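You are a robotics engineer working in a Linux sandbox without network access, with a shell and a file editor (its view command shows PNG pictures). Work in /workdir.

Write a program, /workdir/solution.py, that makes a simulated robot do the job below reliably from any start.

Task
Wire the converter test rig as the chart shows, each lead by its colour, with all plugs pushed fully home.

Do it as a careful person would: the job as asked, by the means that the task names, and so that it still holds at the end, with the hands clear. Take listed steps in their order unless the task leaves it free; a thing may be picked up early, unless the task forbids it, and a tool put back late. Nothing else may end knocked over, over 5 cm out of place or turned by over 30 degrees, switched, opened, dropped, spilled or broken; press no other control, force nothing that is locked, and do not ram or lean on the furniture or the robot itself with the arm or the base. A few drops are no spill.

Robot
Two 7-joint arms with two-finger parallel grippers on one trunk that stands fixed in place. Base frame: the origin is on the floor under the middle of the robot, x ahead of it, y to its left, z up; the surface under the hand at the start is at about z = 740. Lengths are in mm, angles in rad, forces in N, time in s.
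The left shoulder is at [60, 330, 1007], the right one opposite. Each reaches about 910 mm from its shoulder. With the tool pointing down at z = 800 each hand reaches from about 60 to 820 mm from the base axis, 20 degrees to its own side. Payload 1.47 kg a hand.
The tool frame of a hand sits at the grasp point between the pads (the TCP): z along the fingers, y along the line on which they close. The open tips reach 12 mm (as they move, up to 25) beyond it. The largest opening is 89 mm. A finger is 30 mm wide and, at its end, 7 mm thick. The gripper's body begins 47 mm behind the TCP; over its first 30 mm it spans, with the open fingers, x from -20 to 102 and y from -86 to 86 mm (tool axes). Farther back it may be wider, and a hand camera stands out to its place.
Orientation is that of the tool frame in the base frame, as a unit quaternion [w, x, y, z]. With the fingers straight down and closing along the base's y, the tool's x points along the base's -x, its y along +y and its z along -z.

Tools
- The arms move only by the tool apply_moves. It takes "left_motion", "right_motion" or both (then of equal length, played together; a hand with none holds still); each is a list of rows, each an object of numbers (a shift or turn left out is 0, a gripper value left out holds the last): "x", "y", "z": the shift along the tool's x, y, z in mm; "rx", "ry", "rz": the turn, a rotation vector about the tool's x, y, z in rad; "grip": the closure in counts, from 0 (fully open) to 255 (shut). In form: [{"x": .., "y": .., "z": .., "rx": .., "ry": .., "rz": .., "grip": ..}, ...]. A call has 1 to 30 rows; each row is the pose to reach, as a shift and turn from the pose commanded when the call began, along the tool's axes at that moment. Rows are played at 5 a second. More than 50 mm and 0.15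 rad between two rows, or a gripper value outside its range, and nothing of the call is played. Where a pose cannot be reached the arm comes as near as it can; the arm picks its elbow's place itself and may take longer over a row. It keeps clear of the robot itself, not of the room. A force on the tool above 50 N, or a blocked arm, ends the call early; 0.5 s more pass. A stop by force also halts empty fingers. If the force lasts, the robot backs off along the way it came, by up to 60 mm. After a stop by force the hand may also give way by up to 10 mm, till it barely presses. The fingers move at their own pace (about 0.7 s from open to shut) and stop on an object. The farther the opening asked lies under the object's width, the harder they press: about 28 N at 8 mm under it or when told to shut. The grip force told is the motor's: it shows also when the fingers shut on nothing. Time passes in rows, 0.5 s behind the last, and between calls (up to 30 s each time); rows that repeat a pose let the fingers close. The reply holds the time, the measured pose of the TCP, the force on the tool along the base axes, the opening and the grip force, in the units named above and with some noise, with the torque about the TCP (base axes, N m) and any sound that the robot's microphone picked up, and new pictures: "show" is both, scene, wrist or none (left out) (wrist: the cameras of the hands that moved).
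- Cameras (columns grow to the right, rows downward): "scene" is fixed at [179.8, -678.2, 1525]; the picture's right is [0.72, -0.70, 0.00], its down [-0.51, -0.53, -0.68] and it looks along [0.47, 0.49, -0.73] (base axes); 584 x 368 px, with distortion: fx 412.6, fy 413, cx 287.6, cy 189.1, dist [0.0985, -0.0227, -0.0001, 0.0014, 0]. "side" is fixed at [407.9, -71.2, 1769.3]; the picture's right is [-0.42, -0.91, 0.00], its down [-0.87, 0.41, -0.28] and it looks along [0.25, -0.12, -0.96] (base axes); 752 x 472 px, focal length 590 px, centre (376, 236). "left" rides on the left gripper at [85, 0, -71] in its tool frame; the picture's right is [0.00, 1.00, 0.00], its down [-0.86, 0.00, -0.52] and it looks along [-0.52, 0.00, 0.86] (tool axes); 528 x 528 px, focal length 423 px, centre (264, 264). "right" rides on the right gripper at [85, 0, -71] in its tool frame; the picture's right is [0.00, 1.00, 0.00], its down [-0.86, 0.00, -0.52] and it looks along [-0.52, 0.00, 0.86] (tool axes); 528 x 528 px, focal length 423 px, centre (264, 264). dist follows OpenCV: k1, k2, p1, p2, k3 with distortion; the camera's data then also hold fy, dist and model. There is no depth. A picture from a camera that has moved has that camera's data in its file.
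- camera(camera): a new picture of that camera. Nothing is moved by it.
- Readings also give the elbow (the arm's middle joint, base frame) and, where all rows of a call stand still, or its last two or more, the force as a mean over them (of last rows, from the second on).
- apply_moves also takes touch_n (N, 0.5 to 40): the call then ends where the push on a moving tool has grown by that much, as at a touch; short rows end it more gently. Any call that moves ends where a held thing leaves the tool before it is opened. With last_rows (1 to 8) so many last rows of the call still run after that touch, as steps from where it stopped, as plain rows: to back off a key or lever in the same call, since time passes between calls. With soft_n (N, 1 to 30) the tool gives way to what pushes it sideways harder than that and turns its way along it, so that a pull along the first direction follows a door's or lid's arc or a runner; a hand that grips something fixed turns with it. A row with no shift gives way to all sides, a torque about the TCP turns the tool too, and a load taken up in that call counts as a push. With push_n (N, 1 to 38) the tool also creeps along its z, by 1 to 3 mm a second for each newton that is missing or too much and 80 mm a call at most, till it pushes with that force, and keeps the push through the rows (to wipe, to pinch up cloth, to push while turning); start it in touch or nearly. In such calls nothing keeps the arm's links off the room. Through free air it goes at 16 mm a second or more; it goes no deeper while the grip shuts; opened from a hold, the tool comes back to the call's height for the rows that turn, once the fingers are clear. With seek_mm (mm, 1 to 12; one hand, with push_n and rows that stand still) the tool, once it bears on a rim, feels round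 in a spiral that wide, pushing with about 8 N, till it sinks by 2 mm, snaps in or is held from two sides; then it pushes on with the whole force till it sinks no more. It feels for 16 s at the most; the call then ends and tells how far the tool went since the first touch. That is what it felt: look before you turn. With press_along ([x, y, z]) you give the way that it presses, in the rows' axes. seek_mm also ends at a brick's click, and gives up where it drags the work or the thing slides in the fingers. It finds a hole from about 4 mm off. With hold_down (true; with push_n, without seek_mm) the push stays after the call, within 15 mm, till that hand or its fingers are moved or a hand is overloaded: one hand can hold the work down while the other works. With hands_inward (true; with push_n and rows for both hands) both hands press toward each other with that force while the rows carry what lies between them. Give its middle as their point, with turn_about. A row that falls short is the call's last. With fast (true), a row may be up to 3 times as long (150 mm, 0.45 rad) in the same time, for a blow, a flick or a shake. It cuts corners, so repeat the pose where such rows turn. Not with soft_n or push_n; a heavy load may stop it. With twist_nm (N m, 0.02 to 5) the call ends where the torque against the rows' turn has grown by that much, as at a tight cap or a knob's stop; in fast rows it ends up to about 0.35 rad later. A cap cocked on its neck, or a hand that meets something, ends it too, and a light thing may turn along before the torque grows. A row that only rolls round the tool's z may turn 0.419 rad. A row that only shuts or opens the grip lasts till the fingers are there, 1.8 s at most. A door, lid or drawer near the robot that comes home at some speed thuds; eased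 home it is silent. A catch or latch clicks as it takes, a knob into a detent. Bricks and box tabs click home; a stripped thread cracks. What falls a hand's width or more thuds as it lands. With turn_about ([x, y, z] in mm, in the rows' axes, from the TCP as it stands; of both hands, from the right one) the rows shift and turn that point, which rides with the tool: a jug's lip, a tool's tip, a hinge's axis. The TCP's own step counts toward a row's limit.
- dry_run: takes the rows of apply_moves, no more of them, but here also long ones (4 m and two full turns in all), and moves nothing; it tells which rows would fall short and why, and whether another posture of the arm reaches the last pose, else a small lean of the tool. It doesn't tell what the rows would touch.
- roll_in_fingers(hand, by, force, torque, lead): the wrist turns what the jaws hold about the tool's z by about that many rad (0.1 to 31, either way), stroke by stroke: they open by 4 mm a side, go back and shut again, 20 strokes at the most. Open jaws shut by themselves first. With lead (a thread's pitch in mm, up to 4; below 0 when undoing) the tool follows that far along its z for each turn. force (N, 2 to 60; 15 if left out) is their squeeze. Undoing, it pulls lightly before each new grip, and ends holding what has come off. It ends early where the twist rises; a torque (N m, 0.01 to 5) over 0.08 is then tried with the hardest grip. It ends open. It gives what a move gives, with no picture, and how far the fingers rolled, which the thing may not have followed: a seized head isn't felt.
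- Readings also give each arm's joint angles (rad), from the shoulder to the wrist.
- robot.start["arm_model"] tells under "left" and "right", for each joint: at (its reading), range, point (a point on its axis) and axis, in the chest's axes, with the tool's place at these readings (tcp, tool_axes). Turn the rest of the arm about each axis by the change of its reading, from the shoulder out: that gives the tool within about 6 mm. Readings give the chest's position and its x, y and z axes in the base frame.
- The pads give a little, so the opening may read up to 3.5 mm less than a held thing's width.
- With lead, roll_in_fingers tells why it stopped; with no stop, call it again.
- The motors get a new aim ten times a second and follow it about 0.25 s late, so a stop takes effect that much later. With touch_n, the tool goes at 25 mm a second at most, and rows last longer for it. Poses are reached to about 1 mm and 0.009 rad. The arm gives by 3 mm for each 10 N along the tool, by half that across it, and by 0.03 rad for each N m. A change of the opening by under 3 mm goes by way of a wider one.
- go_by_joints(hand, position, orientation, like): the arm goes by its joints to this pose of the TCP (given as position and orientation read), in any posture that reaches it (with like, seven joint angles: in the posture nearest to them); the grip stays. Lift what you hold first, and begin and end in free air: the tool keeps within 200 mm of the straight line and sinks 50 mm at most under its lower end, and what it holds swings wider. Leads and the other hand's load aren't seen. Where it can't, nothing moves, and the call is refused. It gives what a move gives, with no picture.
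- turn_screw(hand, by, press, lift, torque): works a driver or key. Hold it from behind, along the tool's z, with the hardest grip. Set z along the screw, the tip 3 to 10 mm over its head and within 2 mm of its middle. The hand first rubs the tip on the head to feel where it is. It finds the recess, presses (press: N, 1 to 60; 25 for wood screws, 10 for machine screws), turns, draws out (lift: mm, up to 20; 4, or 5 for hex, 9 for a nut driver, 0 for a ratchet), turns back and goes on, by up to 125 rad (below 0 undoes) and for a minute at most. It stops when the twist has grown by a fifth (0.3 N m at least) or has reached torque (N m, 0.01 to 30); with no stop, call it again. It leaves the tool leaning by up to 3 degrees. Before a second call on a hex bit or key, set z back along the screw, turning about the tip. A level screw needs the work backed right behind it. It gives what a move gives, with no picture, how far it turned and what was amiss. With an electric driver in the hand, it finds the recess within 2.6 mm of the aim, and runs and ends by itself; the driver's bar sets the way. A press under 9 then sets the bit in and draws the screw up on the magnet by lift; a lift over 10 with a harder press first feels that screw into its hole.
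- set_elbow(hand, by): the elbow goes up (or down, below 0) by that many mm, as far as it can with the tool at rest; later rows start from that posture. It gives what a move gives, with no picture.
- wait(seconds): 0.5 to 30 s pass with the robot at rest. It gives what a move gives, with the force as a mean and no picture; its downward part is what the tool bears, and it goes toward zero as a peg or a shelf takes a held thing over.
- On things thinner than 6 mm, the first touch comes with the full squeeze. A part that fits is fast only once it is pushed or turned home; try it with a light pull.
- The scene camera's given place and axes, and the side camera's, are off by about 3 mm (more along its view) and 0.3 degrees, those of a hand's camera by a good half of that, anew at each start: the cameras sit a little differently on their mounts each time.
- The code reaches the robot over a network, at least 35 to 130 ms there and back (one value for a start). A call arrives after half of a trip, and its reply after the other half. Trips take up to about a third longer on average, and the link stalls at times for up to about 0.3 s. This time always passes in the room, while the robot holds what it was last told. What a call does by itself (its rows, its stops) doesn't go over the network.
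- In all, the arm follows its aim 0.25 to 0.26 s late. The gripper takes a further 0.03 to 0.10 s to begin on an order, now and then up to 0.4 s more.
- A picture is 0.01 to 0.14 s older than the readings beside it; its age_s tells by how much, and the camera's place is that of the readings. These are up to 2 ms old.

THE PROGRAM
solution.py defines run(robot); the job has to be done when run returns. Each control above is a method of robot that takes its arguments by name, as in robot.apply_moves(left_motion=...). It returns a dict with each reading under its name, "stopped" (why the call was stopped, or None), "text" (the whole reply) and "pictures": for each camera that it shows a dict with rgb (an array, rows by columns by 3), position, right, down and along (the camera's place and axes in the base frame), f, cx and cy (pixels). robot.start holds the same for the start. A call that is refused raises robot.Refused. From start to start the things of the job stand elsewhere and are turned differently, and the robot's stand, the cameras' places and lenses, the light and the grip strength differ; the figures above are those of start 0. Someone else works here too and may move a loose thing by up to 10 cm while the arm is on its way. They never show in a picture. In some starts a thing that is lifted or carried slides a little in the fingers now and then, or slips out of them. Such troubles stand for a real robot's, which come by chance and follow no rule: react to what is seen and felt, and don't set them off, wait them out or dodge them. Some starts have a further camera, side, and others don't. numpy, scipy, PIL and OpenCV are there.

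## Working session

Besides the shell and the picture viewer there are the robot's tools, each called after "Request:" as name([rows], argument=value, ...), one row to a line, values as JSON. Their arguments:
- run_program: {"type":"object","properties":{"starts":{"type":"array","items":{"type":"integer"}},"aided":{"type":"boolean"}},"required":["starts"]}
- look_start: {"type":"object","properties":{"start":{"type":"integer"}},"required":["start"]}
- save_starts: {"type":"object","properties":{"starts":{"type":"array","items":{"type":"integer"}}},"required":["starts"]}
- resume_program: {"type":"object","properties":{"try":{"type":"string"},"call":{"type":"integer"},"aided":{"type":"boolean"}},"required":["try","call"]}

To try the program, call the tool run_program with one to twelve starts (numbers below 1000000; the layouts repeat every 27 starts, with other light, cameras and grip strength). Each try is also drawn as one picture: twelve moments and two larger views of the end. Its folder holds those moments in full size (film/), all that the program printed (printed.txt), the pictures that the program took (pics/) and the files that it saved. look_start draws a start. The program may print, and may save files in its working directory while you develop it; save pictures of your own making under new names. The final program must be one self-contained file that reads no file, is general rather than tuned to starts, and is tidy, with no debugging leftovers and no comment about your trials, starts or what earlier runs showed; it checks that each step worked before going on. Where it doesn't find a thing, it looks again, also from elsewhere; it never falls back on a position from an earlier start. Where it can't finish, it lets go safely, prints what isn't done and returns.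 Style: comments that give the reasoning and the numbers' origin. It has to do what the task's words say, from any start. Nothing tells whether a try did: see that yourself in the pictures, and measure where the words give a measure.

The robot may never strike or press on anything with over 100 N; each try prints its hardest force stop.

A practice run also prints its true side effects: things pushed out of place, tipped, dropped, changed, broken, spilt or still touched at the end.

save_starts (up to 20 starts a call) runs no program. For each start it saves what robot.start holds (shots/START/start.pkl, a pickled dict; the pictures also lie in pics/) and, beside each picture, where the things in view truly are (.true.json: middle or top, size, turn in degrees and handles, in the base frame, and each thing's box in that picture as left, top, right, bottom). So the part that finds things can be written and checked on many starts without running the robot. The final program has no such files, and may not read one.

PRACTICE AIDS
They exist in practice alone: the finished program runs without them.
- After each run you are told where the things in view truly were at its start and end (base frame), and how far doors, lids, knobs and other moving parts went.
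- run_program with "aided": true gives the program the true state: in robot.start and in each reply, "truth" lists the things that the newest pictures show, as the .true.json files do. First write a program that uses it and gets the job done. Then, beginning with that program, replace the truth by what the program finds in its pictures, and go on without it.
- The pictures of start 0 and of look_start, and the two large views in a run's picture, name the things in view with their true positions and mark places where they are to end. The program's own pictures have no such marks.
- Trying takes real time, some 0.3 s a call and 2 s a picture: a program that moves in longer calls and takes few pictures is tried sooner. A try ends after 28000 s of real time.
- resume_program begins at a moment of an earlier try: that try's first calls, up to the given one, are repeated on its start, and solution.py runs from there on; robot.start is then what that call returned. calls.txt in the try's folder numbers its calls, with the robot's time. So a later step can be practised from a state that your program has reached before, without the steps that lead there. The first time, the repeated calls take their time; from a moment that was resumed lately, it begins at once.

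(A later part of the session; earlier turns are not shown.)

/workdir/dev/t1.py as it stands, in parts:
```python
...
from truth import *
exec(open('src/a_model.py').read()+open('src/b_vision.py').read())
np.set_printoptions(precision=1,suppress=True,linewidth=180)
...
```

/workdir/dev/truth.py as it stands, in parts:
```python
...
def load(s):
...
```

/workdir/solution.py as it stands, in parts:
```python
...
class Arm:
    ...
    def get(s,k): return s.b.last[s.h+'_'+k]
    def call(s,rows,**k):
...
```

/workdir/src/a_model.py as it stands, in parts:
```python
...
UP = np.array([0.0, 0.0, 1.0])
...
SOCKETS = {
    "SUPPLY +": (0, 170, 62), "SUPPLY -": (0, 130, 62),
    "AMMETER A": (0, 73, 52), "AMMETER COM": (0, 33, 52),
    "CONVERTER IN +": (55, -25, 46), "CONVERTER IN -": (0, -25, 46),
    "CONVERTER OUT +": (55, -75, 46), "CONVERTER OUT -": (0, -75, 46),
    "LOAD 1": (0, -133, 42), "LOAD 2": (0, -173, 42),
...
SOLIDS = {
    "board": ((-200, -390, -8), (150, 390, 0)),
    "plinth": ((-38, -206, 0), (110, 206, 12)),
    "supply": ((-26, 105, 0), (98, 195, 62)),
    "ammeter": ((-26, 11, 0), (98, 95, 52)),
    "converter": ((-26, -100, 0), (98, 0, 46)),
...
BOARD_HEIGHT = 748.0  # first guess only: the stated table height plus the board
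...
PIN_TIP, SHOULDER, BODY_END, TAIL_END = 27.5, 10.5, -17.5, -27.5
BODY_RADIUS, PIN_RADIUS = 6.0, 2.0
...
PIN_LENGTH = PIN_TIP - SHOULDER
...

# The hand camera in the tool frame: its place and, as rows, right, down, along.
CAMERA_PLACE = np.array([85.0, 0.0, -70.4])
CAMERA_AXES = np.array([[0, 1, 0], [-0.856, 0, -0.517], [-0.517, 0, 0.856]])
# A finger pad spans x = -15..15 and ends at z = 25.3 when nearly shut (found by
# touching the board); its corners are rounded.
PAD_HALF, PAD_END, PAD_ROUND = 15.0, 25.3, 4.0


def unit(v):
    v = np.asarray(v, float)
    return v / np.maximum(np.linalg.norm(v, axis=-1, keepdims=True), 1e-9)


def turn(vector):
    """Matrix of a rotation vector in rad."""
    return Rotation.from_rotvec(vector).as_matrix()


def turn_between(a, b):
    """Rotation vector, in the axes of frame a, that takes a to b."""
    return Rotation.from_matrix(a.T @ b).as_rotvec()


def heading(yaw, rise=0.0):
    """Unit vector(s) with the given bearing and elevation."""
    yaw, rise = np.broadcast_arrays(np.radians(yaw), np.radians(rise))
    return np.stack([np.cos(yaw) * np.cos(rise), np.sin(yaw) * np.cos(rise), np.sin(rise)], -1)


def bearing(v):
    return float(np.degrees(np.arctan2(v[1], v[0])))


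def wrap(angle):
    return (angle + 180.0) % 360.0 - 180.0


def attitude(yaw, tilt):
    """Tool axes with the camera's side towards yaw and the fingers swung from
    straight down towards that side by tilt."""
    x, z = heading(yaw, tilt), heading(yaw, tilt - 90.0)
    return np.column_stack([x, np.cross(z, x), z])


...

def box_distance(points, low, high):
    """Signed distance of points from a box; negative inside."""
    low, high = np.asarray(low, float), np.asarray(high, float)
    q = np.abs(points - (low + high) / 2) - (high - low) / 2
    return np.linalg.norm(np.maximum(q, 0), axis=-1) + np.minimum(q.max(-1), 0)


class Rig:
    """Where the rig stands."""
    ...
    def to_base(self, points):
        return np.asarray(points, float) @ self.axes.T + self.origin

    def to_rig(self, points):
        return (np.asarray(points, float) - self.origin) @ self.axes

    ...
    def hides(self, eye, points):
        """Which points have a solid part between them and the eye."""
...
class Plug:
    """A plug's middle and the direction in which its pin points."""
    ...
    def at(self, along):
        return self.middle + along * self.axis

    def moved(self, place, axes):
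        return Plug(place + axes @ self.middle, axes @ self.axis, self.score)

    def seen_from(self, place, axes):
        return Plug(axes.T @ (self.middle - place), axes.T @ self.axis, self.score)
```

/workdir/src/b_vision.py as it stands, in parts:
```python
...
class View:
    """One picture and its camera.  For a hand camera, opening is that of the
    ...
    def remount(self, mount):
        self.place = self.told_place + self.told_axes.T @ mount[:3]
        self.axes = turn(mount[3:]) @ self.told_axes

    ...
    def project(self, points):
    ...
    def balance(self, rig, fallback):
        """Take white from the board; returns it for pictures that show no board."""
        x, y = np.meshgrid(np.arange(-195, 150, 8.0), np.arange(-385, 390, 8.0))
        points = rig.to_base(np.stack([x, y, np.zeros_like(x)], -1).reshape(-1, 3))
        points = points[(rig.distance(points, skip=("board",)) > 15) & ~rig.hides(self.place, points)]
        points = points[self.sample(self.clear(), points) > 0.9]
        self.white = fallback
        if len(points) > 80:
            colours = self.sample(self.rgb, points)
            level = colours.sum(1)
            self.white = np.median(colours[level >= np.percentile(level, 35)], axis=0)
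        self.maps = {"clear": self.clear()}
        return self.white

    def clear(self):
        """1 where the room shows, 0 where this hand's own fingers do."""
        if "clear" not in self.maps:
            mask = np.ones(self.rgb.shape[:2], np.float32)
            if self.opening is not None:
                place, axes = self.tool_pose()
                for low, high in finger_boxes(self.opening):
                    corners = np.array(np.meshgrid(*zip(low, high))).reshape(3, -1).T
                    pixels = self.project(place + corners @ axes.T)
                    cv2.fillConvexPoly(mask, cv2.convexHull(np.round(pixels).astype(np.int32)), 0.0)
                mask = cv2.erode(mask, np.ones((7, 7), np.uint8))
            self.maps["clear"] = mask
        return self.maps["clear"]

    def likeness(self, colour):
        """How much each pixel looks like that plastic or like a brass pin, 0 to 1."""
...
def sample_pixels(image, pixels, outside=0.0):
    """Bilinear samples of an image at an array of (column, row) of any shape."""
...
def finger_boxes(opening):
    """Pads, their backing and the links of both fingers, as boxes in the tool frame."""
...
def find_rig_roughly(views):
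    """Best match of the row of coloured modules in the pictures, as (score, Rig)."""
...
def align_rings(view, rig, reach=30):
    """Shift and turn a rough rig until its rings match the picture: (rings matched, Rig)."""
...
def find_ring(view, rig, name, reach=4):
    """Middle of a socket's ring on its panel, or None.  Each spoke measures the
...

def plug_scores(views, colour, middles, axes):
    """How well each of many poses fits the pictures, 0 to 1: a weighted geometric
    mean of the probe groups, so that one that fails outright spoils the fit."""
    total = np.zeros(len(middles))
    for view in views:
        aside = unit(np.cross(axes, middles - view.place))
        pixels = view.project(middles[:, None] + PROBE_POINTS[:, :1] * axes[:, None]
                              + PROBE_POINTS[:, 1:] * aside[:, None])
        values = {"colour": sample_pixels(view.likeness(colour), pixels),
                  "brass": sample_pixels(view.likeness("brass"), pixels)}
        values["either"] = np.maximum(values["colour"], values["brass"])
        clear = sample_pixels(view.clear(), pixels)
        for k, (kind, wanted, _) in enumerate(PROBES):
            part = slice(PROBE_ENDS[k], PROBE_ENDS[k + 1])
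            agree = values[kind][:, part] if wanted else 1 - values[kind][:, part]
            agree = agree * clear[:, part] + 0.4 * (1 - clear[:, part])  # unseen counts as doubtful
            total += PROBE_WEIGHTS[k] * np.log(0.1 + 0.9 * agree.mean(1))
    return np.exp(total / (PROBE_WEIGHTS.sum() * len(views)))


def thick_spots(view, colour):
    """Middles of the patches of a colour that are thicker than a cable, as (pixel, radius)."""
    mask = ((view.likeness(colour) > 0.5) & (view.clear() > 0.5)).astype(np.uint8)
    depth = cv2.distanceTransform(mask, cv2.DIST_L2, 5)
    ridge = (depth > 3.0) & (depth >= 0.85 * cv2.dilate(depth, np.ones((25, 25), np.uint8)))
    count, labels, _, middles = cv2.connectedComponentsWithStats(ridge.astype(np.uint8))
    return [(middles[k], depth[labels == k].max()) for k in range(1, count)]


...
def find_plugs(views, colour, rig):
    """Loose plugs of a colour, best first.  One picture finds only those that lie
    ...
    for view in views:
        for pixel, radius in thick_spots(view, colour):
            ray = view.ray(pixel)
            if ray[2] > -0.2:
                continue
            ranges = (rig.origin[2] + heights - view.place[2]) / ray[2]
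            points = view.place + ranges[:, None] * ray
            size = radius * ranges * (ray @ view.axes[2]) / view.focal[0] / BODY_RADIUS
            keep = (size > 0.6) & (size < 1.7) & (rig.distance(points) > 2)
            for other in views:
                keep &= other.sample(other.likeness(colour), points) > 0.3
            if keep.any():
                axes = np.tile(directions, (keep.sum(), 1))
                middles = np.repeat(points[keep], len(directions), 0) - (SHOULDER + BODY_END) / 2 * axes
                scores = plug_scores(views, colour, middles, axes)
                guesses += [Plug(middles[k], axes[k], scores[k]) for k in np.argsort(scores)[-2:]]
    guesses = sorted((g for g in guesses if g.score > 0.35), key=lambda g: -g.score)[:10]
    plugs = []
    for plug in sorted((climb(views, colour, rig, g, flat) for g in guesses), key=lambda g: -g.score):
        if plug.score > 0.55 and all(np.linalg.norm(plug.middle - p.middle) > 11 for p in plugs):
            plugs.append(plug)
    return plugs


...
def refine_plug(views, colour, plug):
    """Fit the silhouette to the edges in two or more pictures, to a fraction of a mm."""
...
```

```bash
cd /workdir; python3 - <<'E'
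s=open('src/a_model.py').read()
s=s.replace('''# A finger pad spans x = -15..15 and ends at z = 25.3 when nearly shut (found by
# touching the board); its corners are rounded.
PAD_HALF, PAD_END, PAD_ROUND = 15.0, 25.3, 4.0''','''# A finger pad spans x = -15..15 and ends at z = 25.3 when nearly shut (found by
# touching the board).
PAD_HALF, PAD_END = 15.0, 25.3
# The rest of the hand in the tool frame, measured with the other hand's camera:
# palm, housing, the block on its back, camera, camera stalk, wrist.
HAND_BOXES = (((-21, -53, -77), (32, 53, -45)), ((-33, -51, -150), (38, 51, -77)),
              ((-55, -21, -119), (-29, 21, -76)), ((69, -13, -97), (108, 13, -62)),
              ((36, -6, -122), (80, 6, -85)), ((-45, -45, -290), (45, 45, -150)))''')
s=s.replace('''    def moved(self''','''    def spine(self):
        """Points along the plug, from tail to tip."""
        return self.middle + np.linspace(TAIL_END, PIN_TIP, 12)[:, None] * self.axis

    def moved(self''')
open('src/a_model.py','w').write(s)
s=open('src/b_vision.py').read()
s=s.replace('''        self.maps = {"clear": self.clear()}
        return self.white
''','''        self.maps = {"clear": self.clear()}
        return self.white

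    def readable(self, colour, rig):
        """Like clear, but also 0 on the part of the rig that has this colour itself."""
        if colour not in CAMOUFLAGE:
            return self.clear()
        if (colour, "readable") not in self.maps:
            mask = self.clear().copy()
            pixels = self.project(rig.to_base(box_corners(*CAMOUFLAGE[colour])))
            if pixels.min() > -1e4:
                cv2.fillConvexPoly(mask, cv2.convexHull(np.round(pixels).astype(np.int32)), 0.0)
            self.maps[colour, "readable"] = np.maximum(mask, self.clear() * (self.likeness(colour) < 0.5))
        return self.maps[colour, "readable"]
''')
s=s.replace('''                for low, high in finger_boxes(self.opening):
                    corners = np.array(np.meshgrid(*zip(low, high))).reshape(3, -1).T
                    pixels = self.project(place + corners @ axes.T)
''','''                for box in finger_boxes(self.opening):
                    pixels = self.project(place + box_corners(*box) @ axes.T)
''')
s=s.replace("def plug_scores(views, colour, middles, axes):","def plug_scores(views, colour, rig, middles, axes):")
s=s.replace("plug_scores(views, colour, middles,","plug_scores(views, colour, rig, middles,")
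s=s.replace("clear = sample_pixels(view.clear(), pixels)\n        for k","clear = sample_pixels(view.readable(colour, rig), pixels)\n        for k")
s=s.replace("def thick_spots(view, colour):","def thick_spots(view, colour, rig):").replace("thick_spots(view, colour):","thick_spots(view, colour, rig):")
s=s.replace("(view.likeness(colour) > 0.5) & (view.clear() > 0.5)","(view.likeness(colour) > 0.5) & (view.readable(colour, rig) > 0.5)")
s=s.replace("keep = (size > 0.6) & (size < 1.7) & (rig.distance(points) > 2)","""keep = (size > 0.6) & (size < 1.7) & (rig.distance(points) > 2) & ~rig.hides(view.place, points)
            keep &= box_distance(rig.to_rig(points), *SOLIDS["board"]) < 110""")
s=s.replace("if plug.score > 0.55 and all(np.linalg.norm(plug.middle - p.middle) > 11 for p in plugs):","""apart = [np.linalg.norm(plug.spine()[2:8, None] - p.spine()[2:8], axis=2).min() for p in plugs]
        if plug.score > 0.7 and min(apart, default=99) > 8:  # two bodies cannot overlap""")
open('src/b_vision.py','w').write(s)
s=open('src/a_model.py').read()
s=s.replace('''
# The hand camera in''','''# Parts of the rig that have a lead's colour; the black one is the supply's display.
CAMOUFLAGE = {"yellow": ((-27, 10, 11), (99, 96, 53)), "green": ((44, -189, 42), (74, -117, 73)),
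              "black": ((54, 122, 62), (80, 178, 64))}

# The hand camera in''')
s=s.replace('''def box_distance(''','''def box_corners(low, high):
    return np.array(np.meshgrid(*zip(low, high)), float).reshape(3, -1).T


def box_distance(''')
open('src/a_model.py','w').write(s)
E
cat > src/c_hand.py <<'E'

# ---------------------------------------------------------------------------
# Moving
# ---------------------------------------------------------------------------
class Trouble(Exception):
    """A step did not work; the message says what was seen or felt."""


class Arm:
    """The arm's kinematics, only to tell which poses it reaches with room to spare."""

    def __init__(self, start, side):
        model = start["arm_model"][side]
        chest, origin = np.array(start["chest axes"], float).T, np.array(start["chest position"], float)
        self.at = np.array(model["at"])
        self.low, self.high = (np.array(model["range"]) + (0.1, -0.1)).T
        self.low[3] = 0.7  # the elbow is straight at 0.4, where the arm can no longer give
        self.points = np.array(model["point"]) @ chest.T + origin
        self.axes = unit(np.array(model["axis"]) @ chest.T)
        self.tcp = chest @ model["tcp"] + origin
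        self.tool = Rotation.from_matrix(chest @ np.array(model["tool_axes"]).T).as_matrix()
        self.shoulder = self.points[0]

    def forward(self, angles):
        turns = turn(self.axes * (angles - self.at)[:, None])
        axes, shift, points, lines = np.eye(3), np.zeros(3), [], []
        for point, axis, step in zip(self.points, self.axes, turns):
            points.append(axes @ point + shift)
            lines.append(axes @ axis)
            shift = shift + axes @ (point - step @ point)
            axes = axes @ step
        return axes @ self.tcp + shift, axes @ self.tool, np.array(points), np.array(lines)

    def roll(self, place, axes):
        """The hand's yaw against the arm's bearing; the last joint follows it."""
        return wrap(bearing(axes[:, 1]) + 90 - bearing(place - self.shoulder))

    def solve(self, place, axes):
        """Joint angles for a pose with the elbow up, or None."""
        sign, outward = np.sign(self.axes[0, 2]), unit((place - self.shoulder) * (1, 1, 0))
        angles = np.array([sign * np.radians(bearing(outward)), 0.5, 0, 2.0, 0,
                           0.7 - 1.7 * (axes[:, 2] @ outward), -sign * np.radians(self.roll(place, axes))])
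        for _ in range(30):
            angles = np.clip(angles, self.low, self.high)
            tcp, tool, points, lines = self.forward(angles)
            error = np.append((place - tcp) / 200, tool @ turn_between(tool, axes))
            if np.linalg.norm(error) < 3e-3:
                return angles
            jacobian = np.vstack([np.cross(lines, tcp - points).T / 200, lines.T])
            for _ in range(2):  # again without the joints that press on a limit
                step = jacobian.T @ np.linalg.solve(jacobian @ jacobian.T + 1e-3 * np.eye(6), error)
                jacobian[:, ((angles >= self.high) & (step > 0)) | ((angles <= self.low) & (step < 0))] = 0
            angles = angles + step * min(1.0, 0.4 / max(np.abs(step).max(), 1e-9))
        return None


class Hand:
    """One hand, moved in base coordinates.

    Rows count from the commanded pose, which is not reported, and each call ends
    about 0.5 mm off it at random.  So the commanded pose is carried along here
    and only drawn gently towards the readings."""

    def __init__(self, job, side):
        self.job, self.robot, self.side = job, job.robot, side
        self.arm = Arm(job.robot.start, side)
        self.place, self.axes = self.measured()

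    def reading(self, name):
        return self.job.readings[f"{self.side}_{name}"]

    def measured(self):
        w, x, y, z = self.reading("orientation")
        return np.array(self.reading("position"), float), Rotation.from_quat([x, y, z, w]).as_matrix()

    def rows(self, poses):
        return [dict(zip(("x", "y", "z", "rx", "ry", "rz"), map(float, np.append(
            self.axes.T @ (place - self.place), turn_between(self.axes, axes))))) for place, axes in poses]

    def play(self, poses, opening=None, **options):
        """One call.  Returns why it stopped, or None."""
        rows = self.rows(poses)
        if opening is not None:
            for row in rows:
                row["grip"] = int(round(255 * (1 - opening / 89.0)))
        reply = self.job.readings = self.robot.apply_moves(**{f"{self.side}_motion": rows}, **options)
        (place, axes), (true_place, true_axes) = poses[-1], self.measured()
        shift, twist = true_place - place, turn_between(axes, true_axes)
        if reply["stopped"] or "push_n" in options or np.linalg.norm(shift) > 5 or np.linalg.norm(twist) > 0.03:
            self.place, self.axes = true_place, true_axes
        else:
            self.place, self.axes = place + 0.3 * shift, axes @ turn(0.3 * twist)
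        return reply["stopped"]

    def path(self, goals, start=None, step=40.0, about=np.zeros(3)):
        """Poses through the goals.  The tool point `about` runs straight, and the
        hand yaws the way round that keeps the last joint off its ends."""
        poses, (place, axes) = [], start or (self.place, self.axes)
        for goal, goal_axes in goals:
            yaw = np.radians(self.arm.roll(goal, goal_axes) - self.arm.roll(place, axes) + wrap(
                bearing(goal - self.arm.shoulder) - bearing(place - self.arm.shoulder)))
            rest = turn_between(axes, turn(-yaw * UP) @ goal_axes)
            a, b = place + axes @ about, goal + goal_axes @ about
            angle = np.hypot(yaw, np.linalg.norm(rest))
            count = int(np.ceil(max((np.linalg.norm(b - a) + angle * np.linalg.norm(about)) / step,
                                    angle / 0.11, 1)))  # a row may turn 0.15 rad
            for t in np.arange(1, count + 1) / count:
                between = turn(t * yaw * UP) @ axes @ turn(t * rest)
                poses.append((a + t * (b - a) - between @ about, between))
            place, axes = goal, goal_axes
        return poses

    def follow(self, poses, opening=None, **options):
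        """Move through free air; raises Trouble if the hand does not arrive."""
        for first in range(0, len(poses), 30):
            stopped = self.play(poses[first:first + 30], opening, **options)
            if stopped:
                raise Trouble(f"the {self.side} hand was stopped on its way: {stopped}")
        place, axes = self.measured()
        if np.linalg.norm(place - poses[-1][0]) > 5 or np.linalg.norm(turn_between(axes, poses[-1][1])) > 0.04:
            raise Trouble(f"the {self.side} hand fell short of its aim")

    def move(self, *goals, step=40.0, opening=None, **options):
        self.follow(self.path(goals, step=step), opening, **options)

    def feel(self, shift, force, step=2.0):
        """Creep along shift until the push has grown by force; True at a touch."""
        poses = self.path([(self.place + shift, self.axes)], step=max(step, np.linalg.norm(shift) / 29))
        return bool(self.play(poses, touch_n=force))

    def open_to(self, opening):
        self.play([(self.place, self.axes)] * 2, opening)
        return self.reading("width")

    def would_reach(self, poses):
        """Ask the robot's own planner, which knows its posture and the other arm."""
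        picks = np.unique(np.linspace(0, len(poses) - 1, 30).round().astype(int))
        try:
            reply = self.robot.dry_run(**{f"{self.side}_motion": self.rows([poses[k] for k in picks])})
        except self.robot.Refused:  # too long to be asked in one go; the moves check themselves
            return True
        return "would fall short" not in reply["text"]

    def swing_to(self, place, axes):
        """Go by the joints, high in free air, into the plain elbow-up posture."""
        x, y, z, w = Rotation.from_matrix(axes).as_quat()
        self.job.readings = self.robot.go_by_joints(
            hand=self.side, position=[float(v) for v in place], orientation=[float(v) for v in (w, x, y, z)],
            like=[float(v) for v in self.arm.solve(place, axes)])
        self.place, self.axes = self.measured()


def hand_points(opening):
    """Points about 12 mm apart on the outside of the hand: (pads, all the rest)."""
    def skin(low, high):
        sides = [np.linspace(a, b, int(np.ceil((b - a) / 12)) + 1) for a, b in zip(low, high)]
        points = np.array(np.meshgrid(*sides)).reshape(3, -1).T
        return points[box_distance(points, low, high) > -1e-6]

    boxes = finger_boxes(opening)
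    pads, rest = boxes[::5], [b for k, b in enumerate(boxes) if k % 5] + list(HAND_BOXES)
    return np.vstack([skin(*b) for b in pads]), np.vstack([skin(*b) for b in rest])


def hand_distance(place, axes, opening, points):
    """Distance from the hand to the nearest of some points in the room."""
    if not len(points):
        return np.inf
    local = (points - place) @ axes
    return min(box_distance(local, *box).min() for box in finger_boxes(opening) + list(HAND_BOXES))


def held_plug(lean, bite):
    """The plug in the tool frame when its pin leans from -x towards the fingers'
    direction by lean and its axis lies `bite` inside the pads' outermost corner.
    The shoulder stands 3.5 mm proud of the pads, so that it meets the panel first."""
    sin, cos = np.sin(np.radians(lean)), np.cos(np.radians(lean))
    axis, outward = np.array([-cos, 0, sin]), np.array([sin, 0, cos])
    along = PAD_HALF * cos + PAD_END * max(sin, 0) + 3.5 - SHOULDER
    return Plug(along * axis + (PAD_HALF * abs(sin) + PAD_END * cos - bite) * outward, axis)


def pose_for(held, middle, axis, across):
    """Tool pose that puts a held plug at middle and along axis, with the fingers
    closing as nearly as possible along `across`."""
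    def frame(a, b):
        b = unit(b - a * (a @ b))
        return np.column_stack([a, b, np.cross(a, b)])

    axes = frame(axis, across) @ frame(held.axis, np.array([0.0, 1.0, 0.0])).T
    return middle - axes @ held.middle, axes


def upright_pose(held, tip, yaw):
    """Tool pose with the plug upright, its tip at `tip`, the fingers pointing towards yaw."""
    return pose_for(held, tip + PIN_TIP * UP, -UP, heading(yaw - 90))

E
cat > src/d_job.py <<'E'

# ---------------------------------------------------------------------------
# The job
# ---------------------------------------------------------------------------
WIRING = {"yellow": ("AMMETER COM", "CONVERTER IN +"), "green": ("LOAD 1", "CONVERTER OUT +"),
          "black": ("SUPPLY -", "CONVERTER IN -"), "red": ("SUPPLY +", "AMMETER A"),
          "blue": ("LOAD 2", "CONVERTER OUT -")}
PICK_OPENING, RELEASE_OPENING = 26.0, 24.0
CRUISE = 215.0
PADS, HULL = hand_points(PICK_OPENING)


class Grasp:
    def __init__(self, hand, held, place, axes, flat, cost):
        self.hand, self.held, self.place, self.axes, self.flat, self.cost = hand, held, place, axes, flat, cost


class Job:
    def __init__(self, robot):
        self.robot, self.readings = robot, robot.start
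        self.hands = {side: Hand(self, side) for side in ("left", "right")}
        self.rig = None
        self.mounts = {side: np.zeros(6) for side in self.hands}
        self.whites = {side: np.full(3, 135.0, np.float32) for side in self.hands}
        self.sightings = []
        self.calibrated = set()
        self.plugged = {}
        self.loose = {colour: [] for colour in WIRING}
        self.active = None

    # --- looking ---
    def snap(self, hand):
        picture = self.robot.camera(camera=hand.side)["pictures"][hand.side]
        view = View(picture, hand.side, hand.reading("width"), self.mounts[hand.side])
        if self.rig:
            self.whites[hand.side] = view.balance(self.rig, self.whites[hand.side])
        return view

    def learn(self, view):
        found = {}
        for name in SOCKETS:
            if name not in self.plugged:
                middle = find_ring(view, self.rig, name)
                if middle is not None:
                    found[name] = middle
        if found:
            self.sightings.append((view, np.array([SOCKETS[n] for n in found], float), view.project(list(found.values()))))
            self.adjust()
        return found

    def adjust(self):
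        def misfit(x):
            rig, errors = Rig(x[:3], x[3]), []
            for view, sockets, pixels in self.sightings:
                view.remount(x[4:10] if view.camera == "left" else x[10:])
                errors.append((view.project(rig.to_base(sockets)) - pixels).ravel() / 0.4)
            spread = np.tile([1.8] * 3 + [0.003] * 3, 2)
            return np.concatenate(errors + [x[4:] / spread, [(x[2] - BOARD_HEIGHT) / 10]])

        start = np.r_[self.rig.origin, self.rig.yaw, self.mounts["left"], self.mounts["right"]]
        x = least_squares(misfit, start, loss="soft_l1", x_scale=[1, 1, 1, 0.3] + [1, 1, 1, 0.003, 0.003, 0.003] * 2).x
        self.misfit = np.sqrt(np.mean(misfit(x) ** 2)) * 0.4
        self.rig, self.mounts = Rig(x[:3], x[3]), {"left": x[4:10], "right": x[10:]}

    def park(self, hand):
        sign = 1 if hand.side == "left" else -1
        place = np.array([400.0, 0, 1040]) + (0, hand.arm.shoulder[1] + sign * 130, 0)
        axes = attitude(bearing(place - hand.arm.shoulder), 0)
        if hand.place[2] < BOARD_HEIGHT + CRUISE:
            hand.move((np.append(hand.place[:2], BOARD_HEIGHT + CRUISE + 20), hand.axes))
        if abs(hand.arm.roll(hand.place, hand.axes)) > 120 and self.rig is None:
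            hand.swing_to(place, axes)
        else:
            hand.move((place, axes))

    def use(self, hand):
        if self.active not in (None, hand):
            self.park(self.active)
        self.active = hand

    def route(self, hand, place, axes):
        level = max(BOARD_HEIGHT + CRUISE, min(hand.place[2], place[2]))
        goals = [(place, axes)]
        if np.linalg.norm((place - hand.place)[:2]) > 25 or np.linalg.norm(turn_between(hand.axes, axes)) > 0.3:
            if place[2] < level:
                goals.insert(0, (np.append(place[:2], level), axes))
            if hand.place[2] < level:
                goals.insert(0, (np.append(hand.place[:2], level), hand.axes))
        return hand.path(goals)

    def travel(self, hand, place, axes, opening=None):
        self.use(hand)
        hand.follow(self.route(hand, place, axes), opening)

    def look(self, hand, target, distance=300.0, aside=0.0, tilts=(20, 31, 45, 60), swing=0.0):
        yaw = bearing(target - hand.arm.shoulder) + swing
        for tilt in tilts:
            axes = attitude(yaw, tilt)
            sight = unit(axes @ (CAMERA_AXES[2] - 0.1 * CAMERA_AXES[1]))
            place = target - distance * sight - axes @ CAMERA_PLACE + aside * axes[:, 1]
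            place[2] = max(place[2], BOARD_HEIGHT + 170)
            if hand.arm.solve(place, axes) is not None:
                self.travel(hand, place, axes, 89.0)
                return self.snap(hand)
        raise Trouble(f"the {hand.side} hand cannot look at {np.round(target)}")

    def locate_rig(self):
        fixed = [View(self.robot.camera(camera=name)["pictures"][name], name)
                 for name in self.robot.start["pictures"] if name not in self.hands]
        score, rough = find_rig_roughly(fixed)
        hand = self.hands["right"]
        view = self.look(hand, rough.to_base((25, 0, 50)), 340, tilts=(31, 45, 60))
        count, rig = align_rings(view, rough)
        print("rough", round(score, 2), rough.origin, rough.yaw, count, rig.origin, rig.yaw)
        self.rig = rig
        self.whites[hand.side] = view.balance(rig, self.whites[hand.side])
        self.learn(view)

    def calibrate(self, hand):
        if hand.side in self.calibrated:
            return
        y = 100 if hand.side == "left" else -50
        for target, distance, tilts, swing in (((0, y, 50), 200, (70,), 20), ((0, y + 50, 50), 250, (31, 45, 60), -60),
                                               ((0, y, 50), 250, (20, 31, 45, 60), 60)):
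            try:
                found = self.learn(self.look(hand, self.rig.to_base(target), distance, tilts=tilts, swing=swing))
                print("calib", len(found), self.rig.origin, round(self.rig.yaw, 2), self.mounts[hand.side] * [1, 1, 1, 1e3, 1e3, 1e3], round(self.misfit, 2))
            except Trouble as trouble:
                print(trouble)
        self.calibrated.add(hand.side)

    def nearest_hand(self, point):
        return min(self.hands.values(), key=lambda hand: np.linalg.norm(point - hand.arm.shoulder))

    def survey(self):
        for y in (-300, 0, 300):
            target = self.rig.to_base((-70, y, 0))
            view = self.look(self.nearest_hand(target), target, 380, tilts=(31, 45, 60))
            self.learn(view)
            for colour in WIRING:
                for plug in find_plugs([view], colour, self.rig):
                    if plug.score > 0.88 and all(np.linalg.norm(plug.middle - p.middle) > 15 for p in self.loose[colour]):
                        self.loose[colour].append(plug)
        print("survey", {c: len(p) for c, p in self.loose.items()})

    def inspect(self, colour, target):
        hand = self.nearest_hand(target)
        if self.active and np.linalg.norm(target - self.active.arm.shoulder) < 700:
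            hand = self.active
        self.calibrate(hand)
        views = [self.look(hand, target, 280, aside) for aside in (-45, 45)]
        for view in views:
            self.learn(view)
        plugs = [refine_plug(views, colour, p) for p in find_plugs(views, colour, self.rig)]
        plugs = [p for p in plugs if all(np.linalg.norm(p.middle - self.rig.socket(n) - SHOULDER * UP) > 15 for n in self.plugged)]
        return plugs, views

    # --- planning ---
    def standing_points(self):
        points = [self.rig.socket(name) + h * UP for name in self.plugged for h in range(0, 45, 6)]
        return np.array(points).reshape(-1, 3)

    def clearance(self, place, axes, opening=PICK_OPENING):
        return min(self.rig.distance(place + HULL @ axes.T).min(),
                   hand_distance(place, axes, opening, self.standing_points()) - BODY_RADIUS)

    def insertion_yaws(self, hand, held, name):
        options = []
        socket = self.rig.socket(name)
        for yaw in range(-50, 51, 10):
            place, axes = upright_pose(held, socket - PIN_LENGTH * UP, self.rig.yaw + yaw)
            room = self.clearance(place, axes)
            if room > 4 and all(hand.arm.solve(place + h * UP, axes) is not None for h in (0, 90)):
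                natural = abs(wrap(self.rig.yaw + yaw - bearing(socket - hand.arm.shoulder)))
                options.append((max(0, 12 - room) + abs(yaw) / 20 + natural / 40, self.rig.yaw + yaw))
        return sorted(options)

    def grasps(self, plug, hands, leans, others):
        rise = np.degrees(np.arcsin(-plug.axis[2]))
        flat = abs(rise) < 5 and abs(plug.middle[2] - self.rig.origin[2] - BODY_RADIUS) < 2.5
        if flat:
            plug = Plug(np.append(plug.middle[:2], self.rig.origin[2] + BODY_RADIUS), plug.axis * (1, 1, 0))
        spines = np.array([p.spine() for p in others]).reshape(-1, 3)
        for lean, cost in leans:
            for roll in (0, -20, 20):
                held = held_plug(lean, 5.3)
                across = turn(plug.axis * np.radians(roll)) @ heading(bearing(-plug.axis) - 90)
                place, axes = pose_for(held, plug.middle, plug.axis, across)
                room = self.clearance(place, axes)
                if room < 3 or self.rig.distance(place + PADS @ axes.T).min() < -0.5:
                    continue
                crowd = max(0, 3 + BODY_RADIUS - hand_distance(place, axes, PICK_OPENING, spines))
                for hand in hands:
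                    if all(hand.arm.solve(place + h * UP, axes) is not None for h in (0, 100)):
                        yield Grasp(hand, held, place, axes, flat and not roll,
                                    cost + abs(roll) / 5 + max(0, 8 - room) + 2 * crowd + (hand is not self.active))

    def plan(self, plug, name):
        others = [p for plugs in self.loose.values() for p in plugs if np.linalg.norm(p.middle - plug.middle) > 10]
        plans = []
        for grasp in self.grasps(plug, self.hands.values(), ((15, 0), (20, 2), (10, 2), (28, 5)), others):
            yaws = self.insertion_yaws(grasp.hand, grasp.held, name)
            if yaws:
                plans.append((grasp.cost + yaws[0][0], grasp, yaws[0][1]))
        return sorted(plans, key=lambda p: p[0])

    # --- doing ---
    def pick(self, grasp, colour, plug, views):
        hand = grasp.hand
        self.use(hand)
        self.calibrate(hand)
        self.travel(hand, grasp.place + 45 * UP, grasp.axes, 60.0)
        view = self.snap(hand)
        score = plug_scores([view], colour, self.rig, plug.middle[None], plug.axis[None])[0]
        better = refine_plug(views + [view], colour, plug)
        print("   pre score", round(score, 2), "shift", better.middle - plug.middle, better.axis - plug.axis)
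        hand.move((grasp.place + 20 * UP, grasp.axes), opening=PICK_OPENING)
        hand.move((grasp.place + 7 * UP, grasp.axes))
        if grasp.flat:
            touched = hand.feel(-11 * UP, 3)
            print("   touch", touched, hand.measured()[0] - grasp.place)
            hand.move((np.append(grasp.place[:2], hand.place[2] + 0.7), grasp.axes))
        else:
            hand.feel(-7 * UP, 3)
        width = hand.open_to(0)
        held = plug.seen_from(*hand.measured())
        print("   width", width, "held", held.middle, held.axis, "planned", grasp.held.middle)
        held = Plug(held.middle * (1, 0, 1), held.axis * (1, 0, 1))
        self.snap(hand)
        hand.move((hand.place + 40 * UP, hand.axes), step=15)
        self.snap(hand)
        return held

    def carry(self, hand, held, name, yaw):
        tip, socket = held.at(PIN_TIP), self.rig.socket(name)
        for height in range(35, 130, 10):
            level = socket[2] + height
            now = hand.place + hand.axes @ tip
            front = socket + height * UP - 60 * heading(yaw)
            goals = [(hand.place + max(0, level - 25 - now[2]) * UP, hand.axes),
                     upright_pose(held, front, yaw), upright_pose(held, socket + height * UP, yaw)]
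            poses = hand.path(goals, step=20, about=tip)
            if all(self.clearance(p, a, 12) > 8 and self.rig.distance(held.moved(p, a).spine()).min() > 14 for p, a in poses[2:]):
                break
        print("   carry height", height, hand.would_reach(poses))
        hand.follow(poses)
        if height > 35:
            hand.move(upright_pose(held, socket + 35 * UP, yaw), step=15)

    def insert(self, hand, held, name, yaw):
        view = self.snap(hand)
        ring = find_ring(view, self.rig, name)
        socket = self.rig.socket(name)
        print("   ring", None if ring is None else ring - socket, "width", hand.reading("width"))
        tip = held.at(PIN_TIP)
        hand.move(upright_pose(held, socket + 5 * UP, yaw), step=15)
        self.snap(hand)
        touched = hand.feel(-12 * UP, 3)
        place, axes = hand.measured()
        print("   touch", touched, place + axes @ tip - socket)
        self.snap(hand)
        stopped = hand.play([(hand.place, hand.axes)] * 3, push_n=20, seek_mm=5, press_along=[float(v) for v in held.axis])
        place, axes = hand.measured()
        print("   seek", place + axes @ tip - socket, self.readings.get("heard"), hand.reading("mean force"), stopped[30:90] if stopped else None)
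        self.snap(hand)
        hand.open_to(RELEASE_OPENING)
        self.snap(hand)
        back = hand.place - 45 * hand.axes[:, 2]
        hand.move((back, hand.axes), step=15)
        self.snap(hand)
        hand.move((back - 40 * heading(yaw) + 30 * UP, hand.axes), step=20)

    def wire(self, colour, name):
        socket = self.rig.socket(name)
        target = np.mean([p.middle for p in self.loose[colour]], axis=0)
        plugs, views = self.inspect(colour, target)
        print(colour, name, [(self.rig.to_rig(p.middle), round(bearing(p.axis) - self.rig.yaw), round(p.axis[2], 2), round(p.score, 2)) for p in plugs])
        plugs = plugs[:2 - list(self.plugged.values()).count(colour)]
        self.loose[colour] = plugs
        plug = min(plugs, key=lambda p: np.linalg.norm(p.middle - socket))
        plans = self.plan(plug, name)
        if not plans:
            raise Trouble("no plan")
        cost, grasp, yaw = plans[0]
        print("   plan", grasp.hand.side, round(cost, 1), "lean", round(np.degrees(np.arcsin(grasp.held.axis[2]))), "yaw", round(yaw - self.rig.yaw), grasp.flat)
        held = self.pick(grasp, colour, plug, views)
        self.loose[colour].remove(plug)
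        self.carry(grasp.hand, held, name, yaw)
        self.insert(grasp.hand, held, name, yaw)
        self.plugged[name] = colour

    def do(self):
        for hand in self.hands.values():
            self.park(hand)
        self.locate_rig()
        self.calibrate(self.hands["right"])
        self.survey()
        for colour, names in WIRING.items():
            for name in names:
                self.wire(colour, name)
            self.look(self.hands["right"], self.rig.to_base((0, 0, 50)), 380, tilts=(60,))
        self.park(self.active)


def run(robot):
    np.set_printoptions(precision=1, suppress=True, linewidth=200, legacy="1.25")
    Job(robot).do()
E
cat > dev/build.sh <<'E'
cd /workdir; cat src/a_model.py src/b_vision.py src/c_hand.py src/d_job.py $@ > solution.py; python3 -m py_compile solution.py
E
sh dev/build.sh; python3 - <<'E'
import sys;sys.path.insert(0,'dev')
import pickle,time,numpy as np
from solution import *
np.set_printoptions(precision=1,suppress=True,linewidth=180)
L=pickle.load(open('runs/003_start0/log.pkl','rb'))
class R: start=pickle.load(open('shots/0/start.pkl','rb'))
j=Job(R); v=View(L[1],'right',89); t=time.time()
n,j.rig=align_rings(v,Rig([690,-195,748],-3)); print(n,j.rig.origin,j.rig.yaw,time.time()-t)
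V=[View(d,'right',89) for d in L[:8]]
for v in V:
    v.balance(j.rig,v.white); t=time.time(); f=j.learn(v); print(len(f),j.rig.origin,j.rig.yaw,j.mounts['right']*[1,1,1,1e3,1e3,1e3],round(j.misfit,2),round(time.time()-t,2))
for v in V: v.remount(j.mounts['right'])
for c,vs in(('green',V[6:8]),('yellow',V[:2])):
    t=time.time()
    for p in find_plugs(vs,c,j.rig):
        q=refine_plug(vs,c,p); print(c,p.score,p.middle,p.axis*57,q.middle,q.axis*57)
    print(time.time()-t)
t=time.time(); print([(round(c,1),g.hand.side,y) for c,g,y in j.plan(q,'AMMETER COM')],time.time()-t)
E
```

```text
5 [ 684.5 -204.7  748. ] 0.0 0.12859725952148438
4 [ 684.8 -204.4  748.4] 0.696223357726032 [ 0. -0.  0. -0.  0.  0.] 0.01 0.02
5 [ 685.1 -204.4  748.3] 0.7677652400614318 [-0.  -0.  -0.  -0.7 -0.2  0.9] 0.06 0.02
7 [ 684.4 -204.5  748.5] 0.559607176188156 [-0.3  0.3 -0.1 -0.5 -1.6 -3. ] 0.26 0.03
6 [ 684.  -203.7  748.4] 0.5033588459471589 [-0.7  0.6 -0.1 -0.4  0.  -3.6] 0.29 0.02
7 [ 685.1 -203.7  748.3] 0.5088116251568743 [-0.8 -0.2 -0.  -1.4 -0.  -3.5] 0.27 0.03
6 [ 685.2 -203.8  748.2] 0.5473478092233311 [-0.7 -0.3  0.1 -1.9 -0.5 -2.8] 0.32 0.03
0 [ 685.2 -203.8  748.2] 0.5473478092233311 [-0.7 -0.3  0.1 -1.9 -0.5 -2.8] 0.32 0.01
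0 [ 685.2 -203.8  748.2] 0.5473478092233311 [-0.7 -0.3  0.1 -1.9 -0.5 -2.8] 0.32 0.01
green 1.0 [ 584.  -485.8  751.3] [-56.7  -0.6   5.7] [ 583.8 -484.9  754.1] [-55.9   0.9  11.1]
green 1.0 [ 582.7 -445.5  755.2] [-55.8  -0.9 -11.5] [ 583.7 -444.6  749.9] [-55.7   0.1 -12. ]
0.34512948989868164
yellow 1.0 [539.8 -96.4 754.1] [-0.8 57.  -1.4] [539.6 -96.  754.5] [-0.9 57.   0.2]
yellow 0.9705751028237289 [580.6 -96.6 757.1] [-0.6 56.8 -4.2] [579.9 -95.9 755.5] [-3.8 56.1 -9.1]
0.4107818603515625
[(np.float64(1.6), 'right', 0.5473478092233311), (np.float64(2.5), 'left', -9.45265219077667), (3.3, 'right', 0.5473478092233311), (np.float64(4.3), 'right', 0.5473478092233311), (np.float64(5.5), 'left', -19.452652190776668), (6.3, 'right', 0.5473478092233311)] 0.21969890594482422
```

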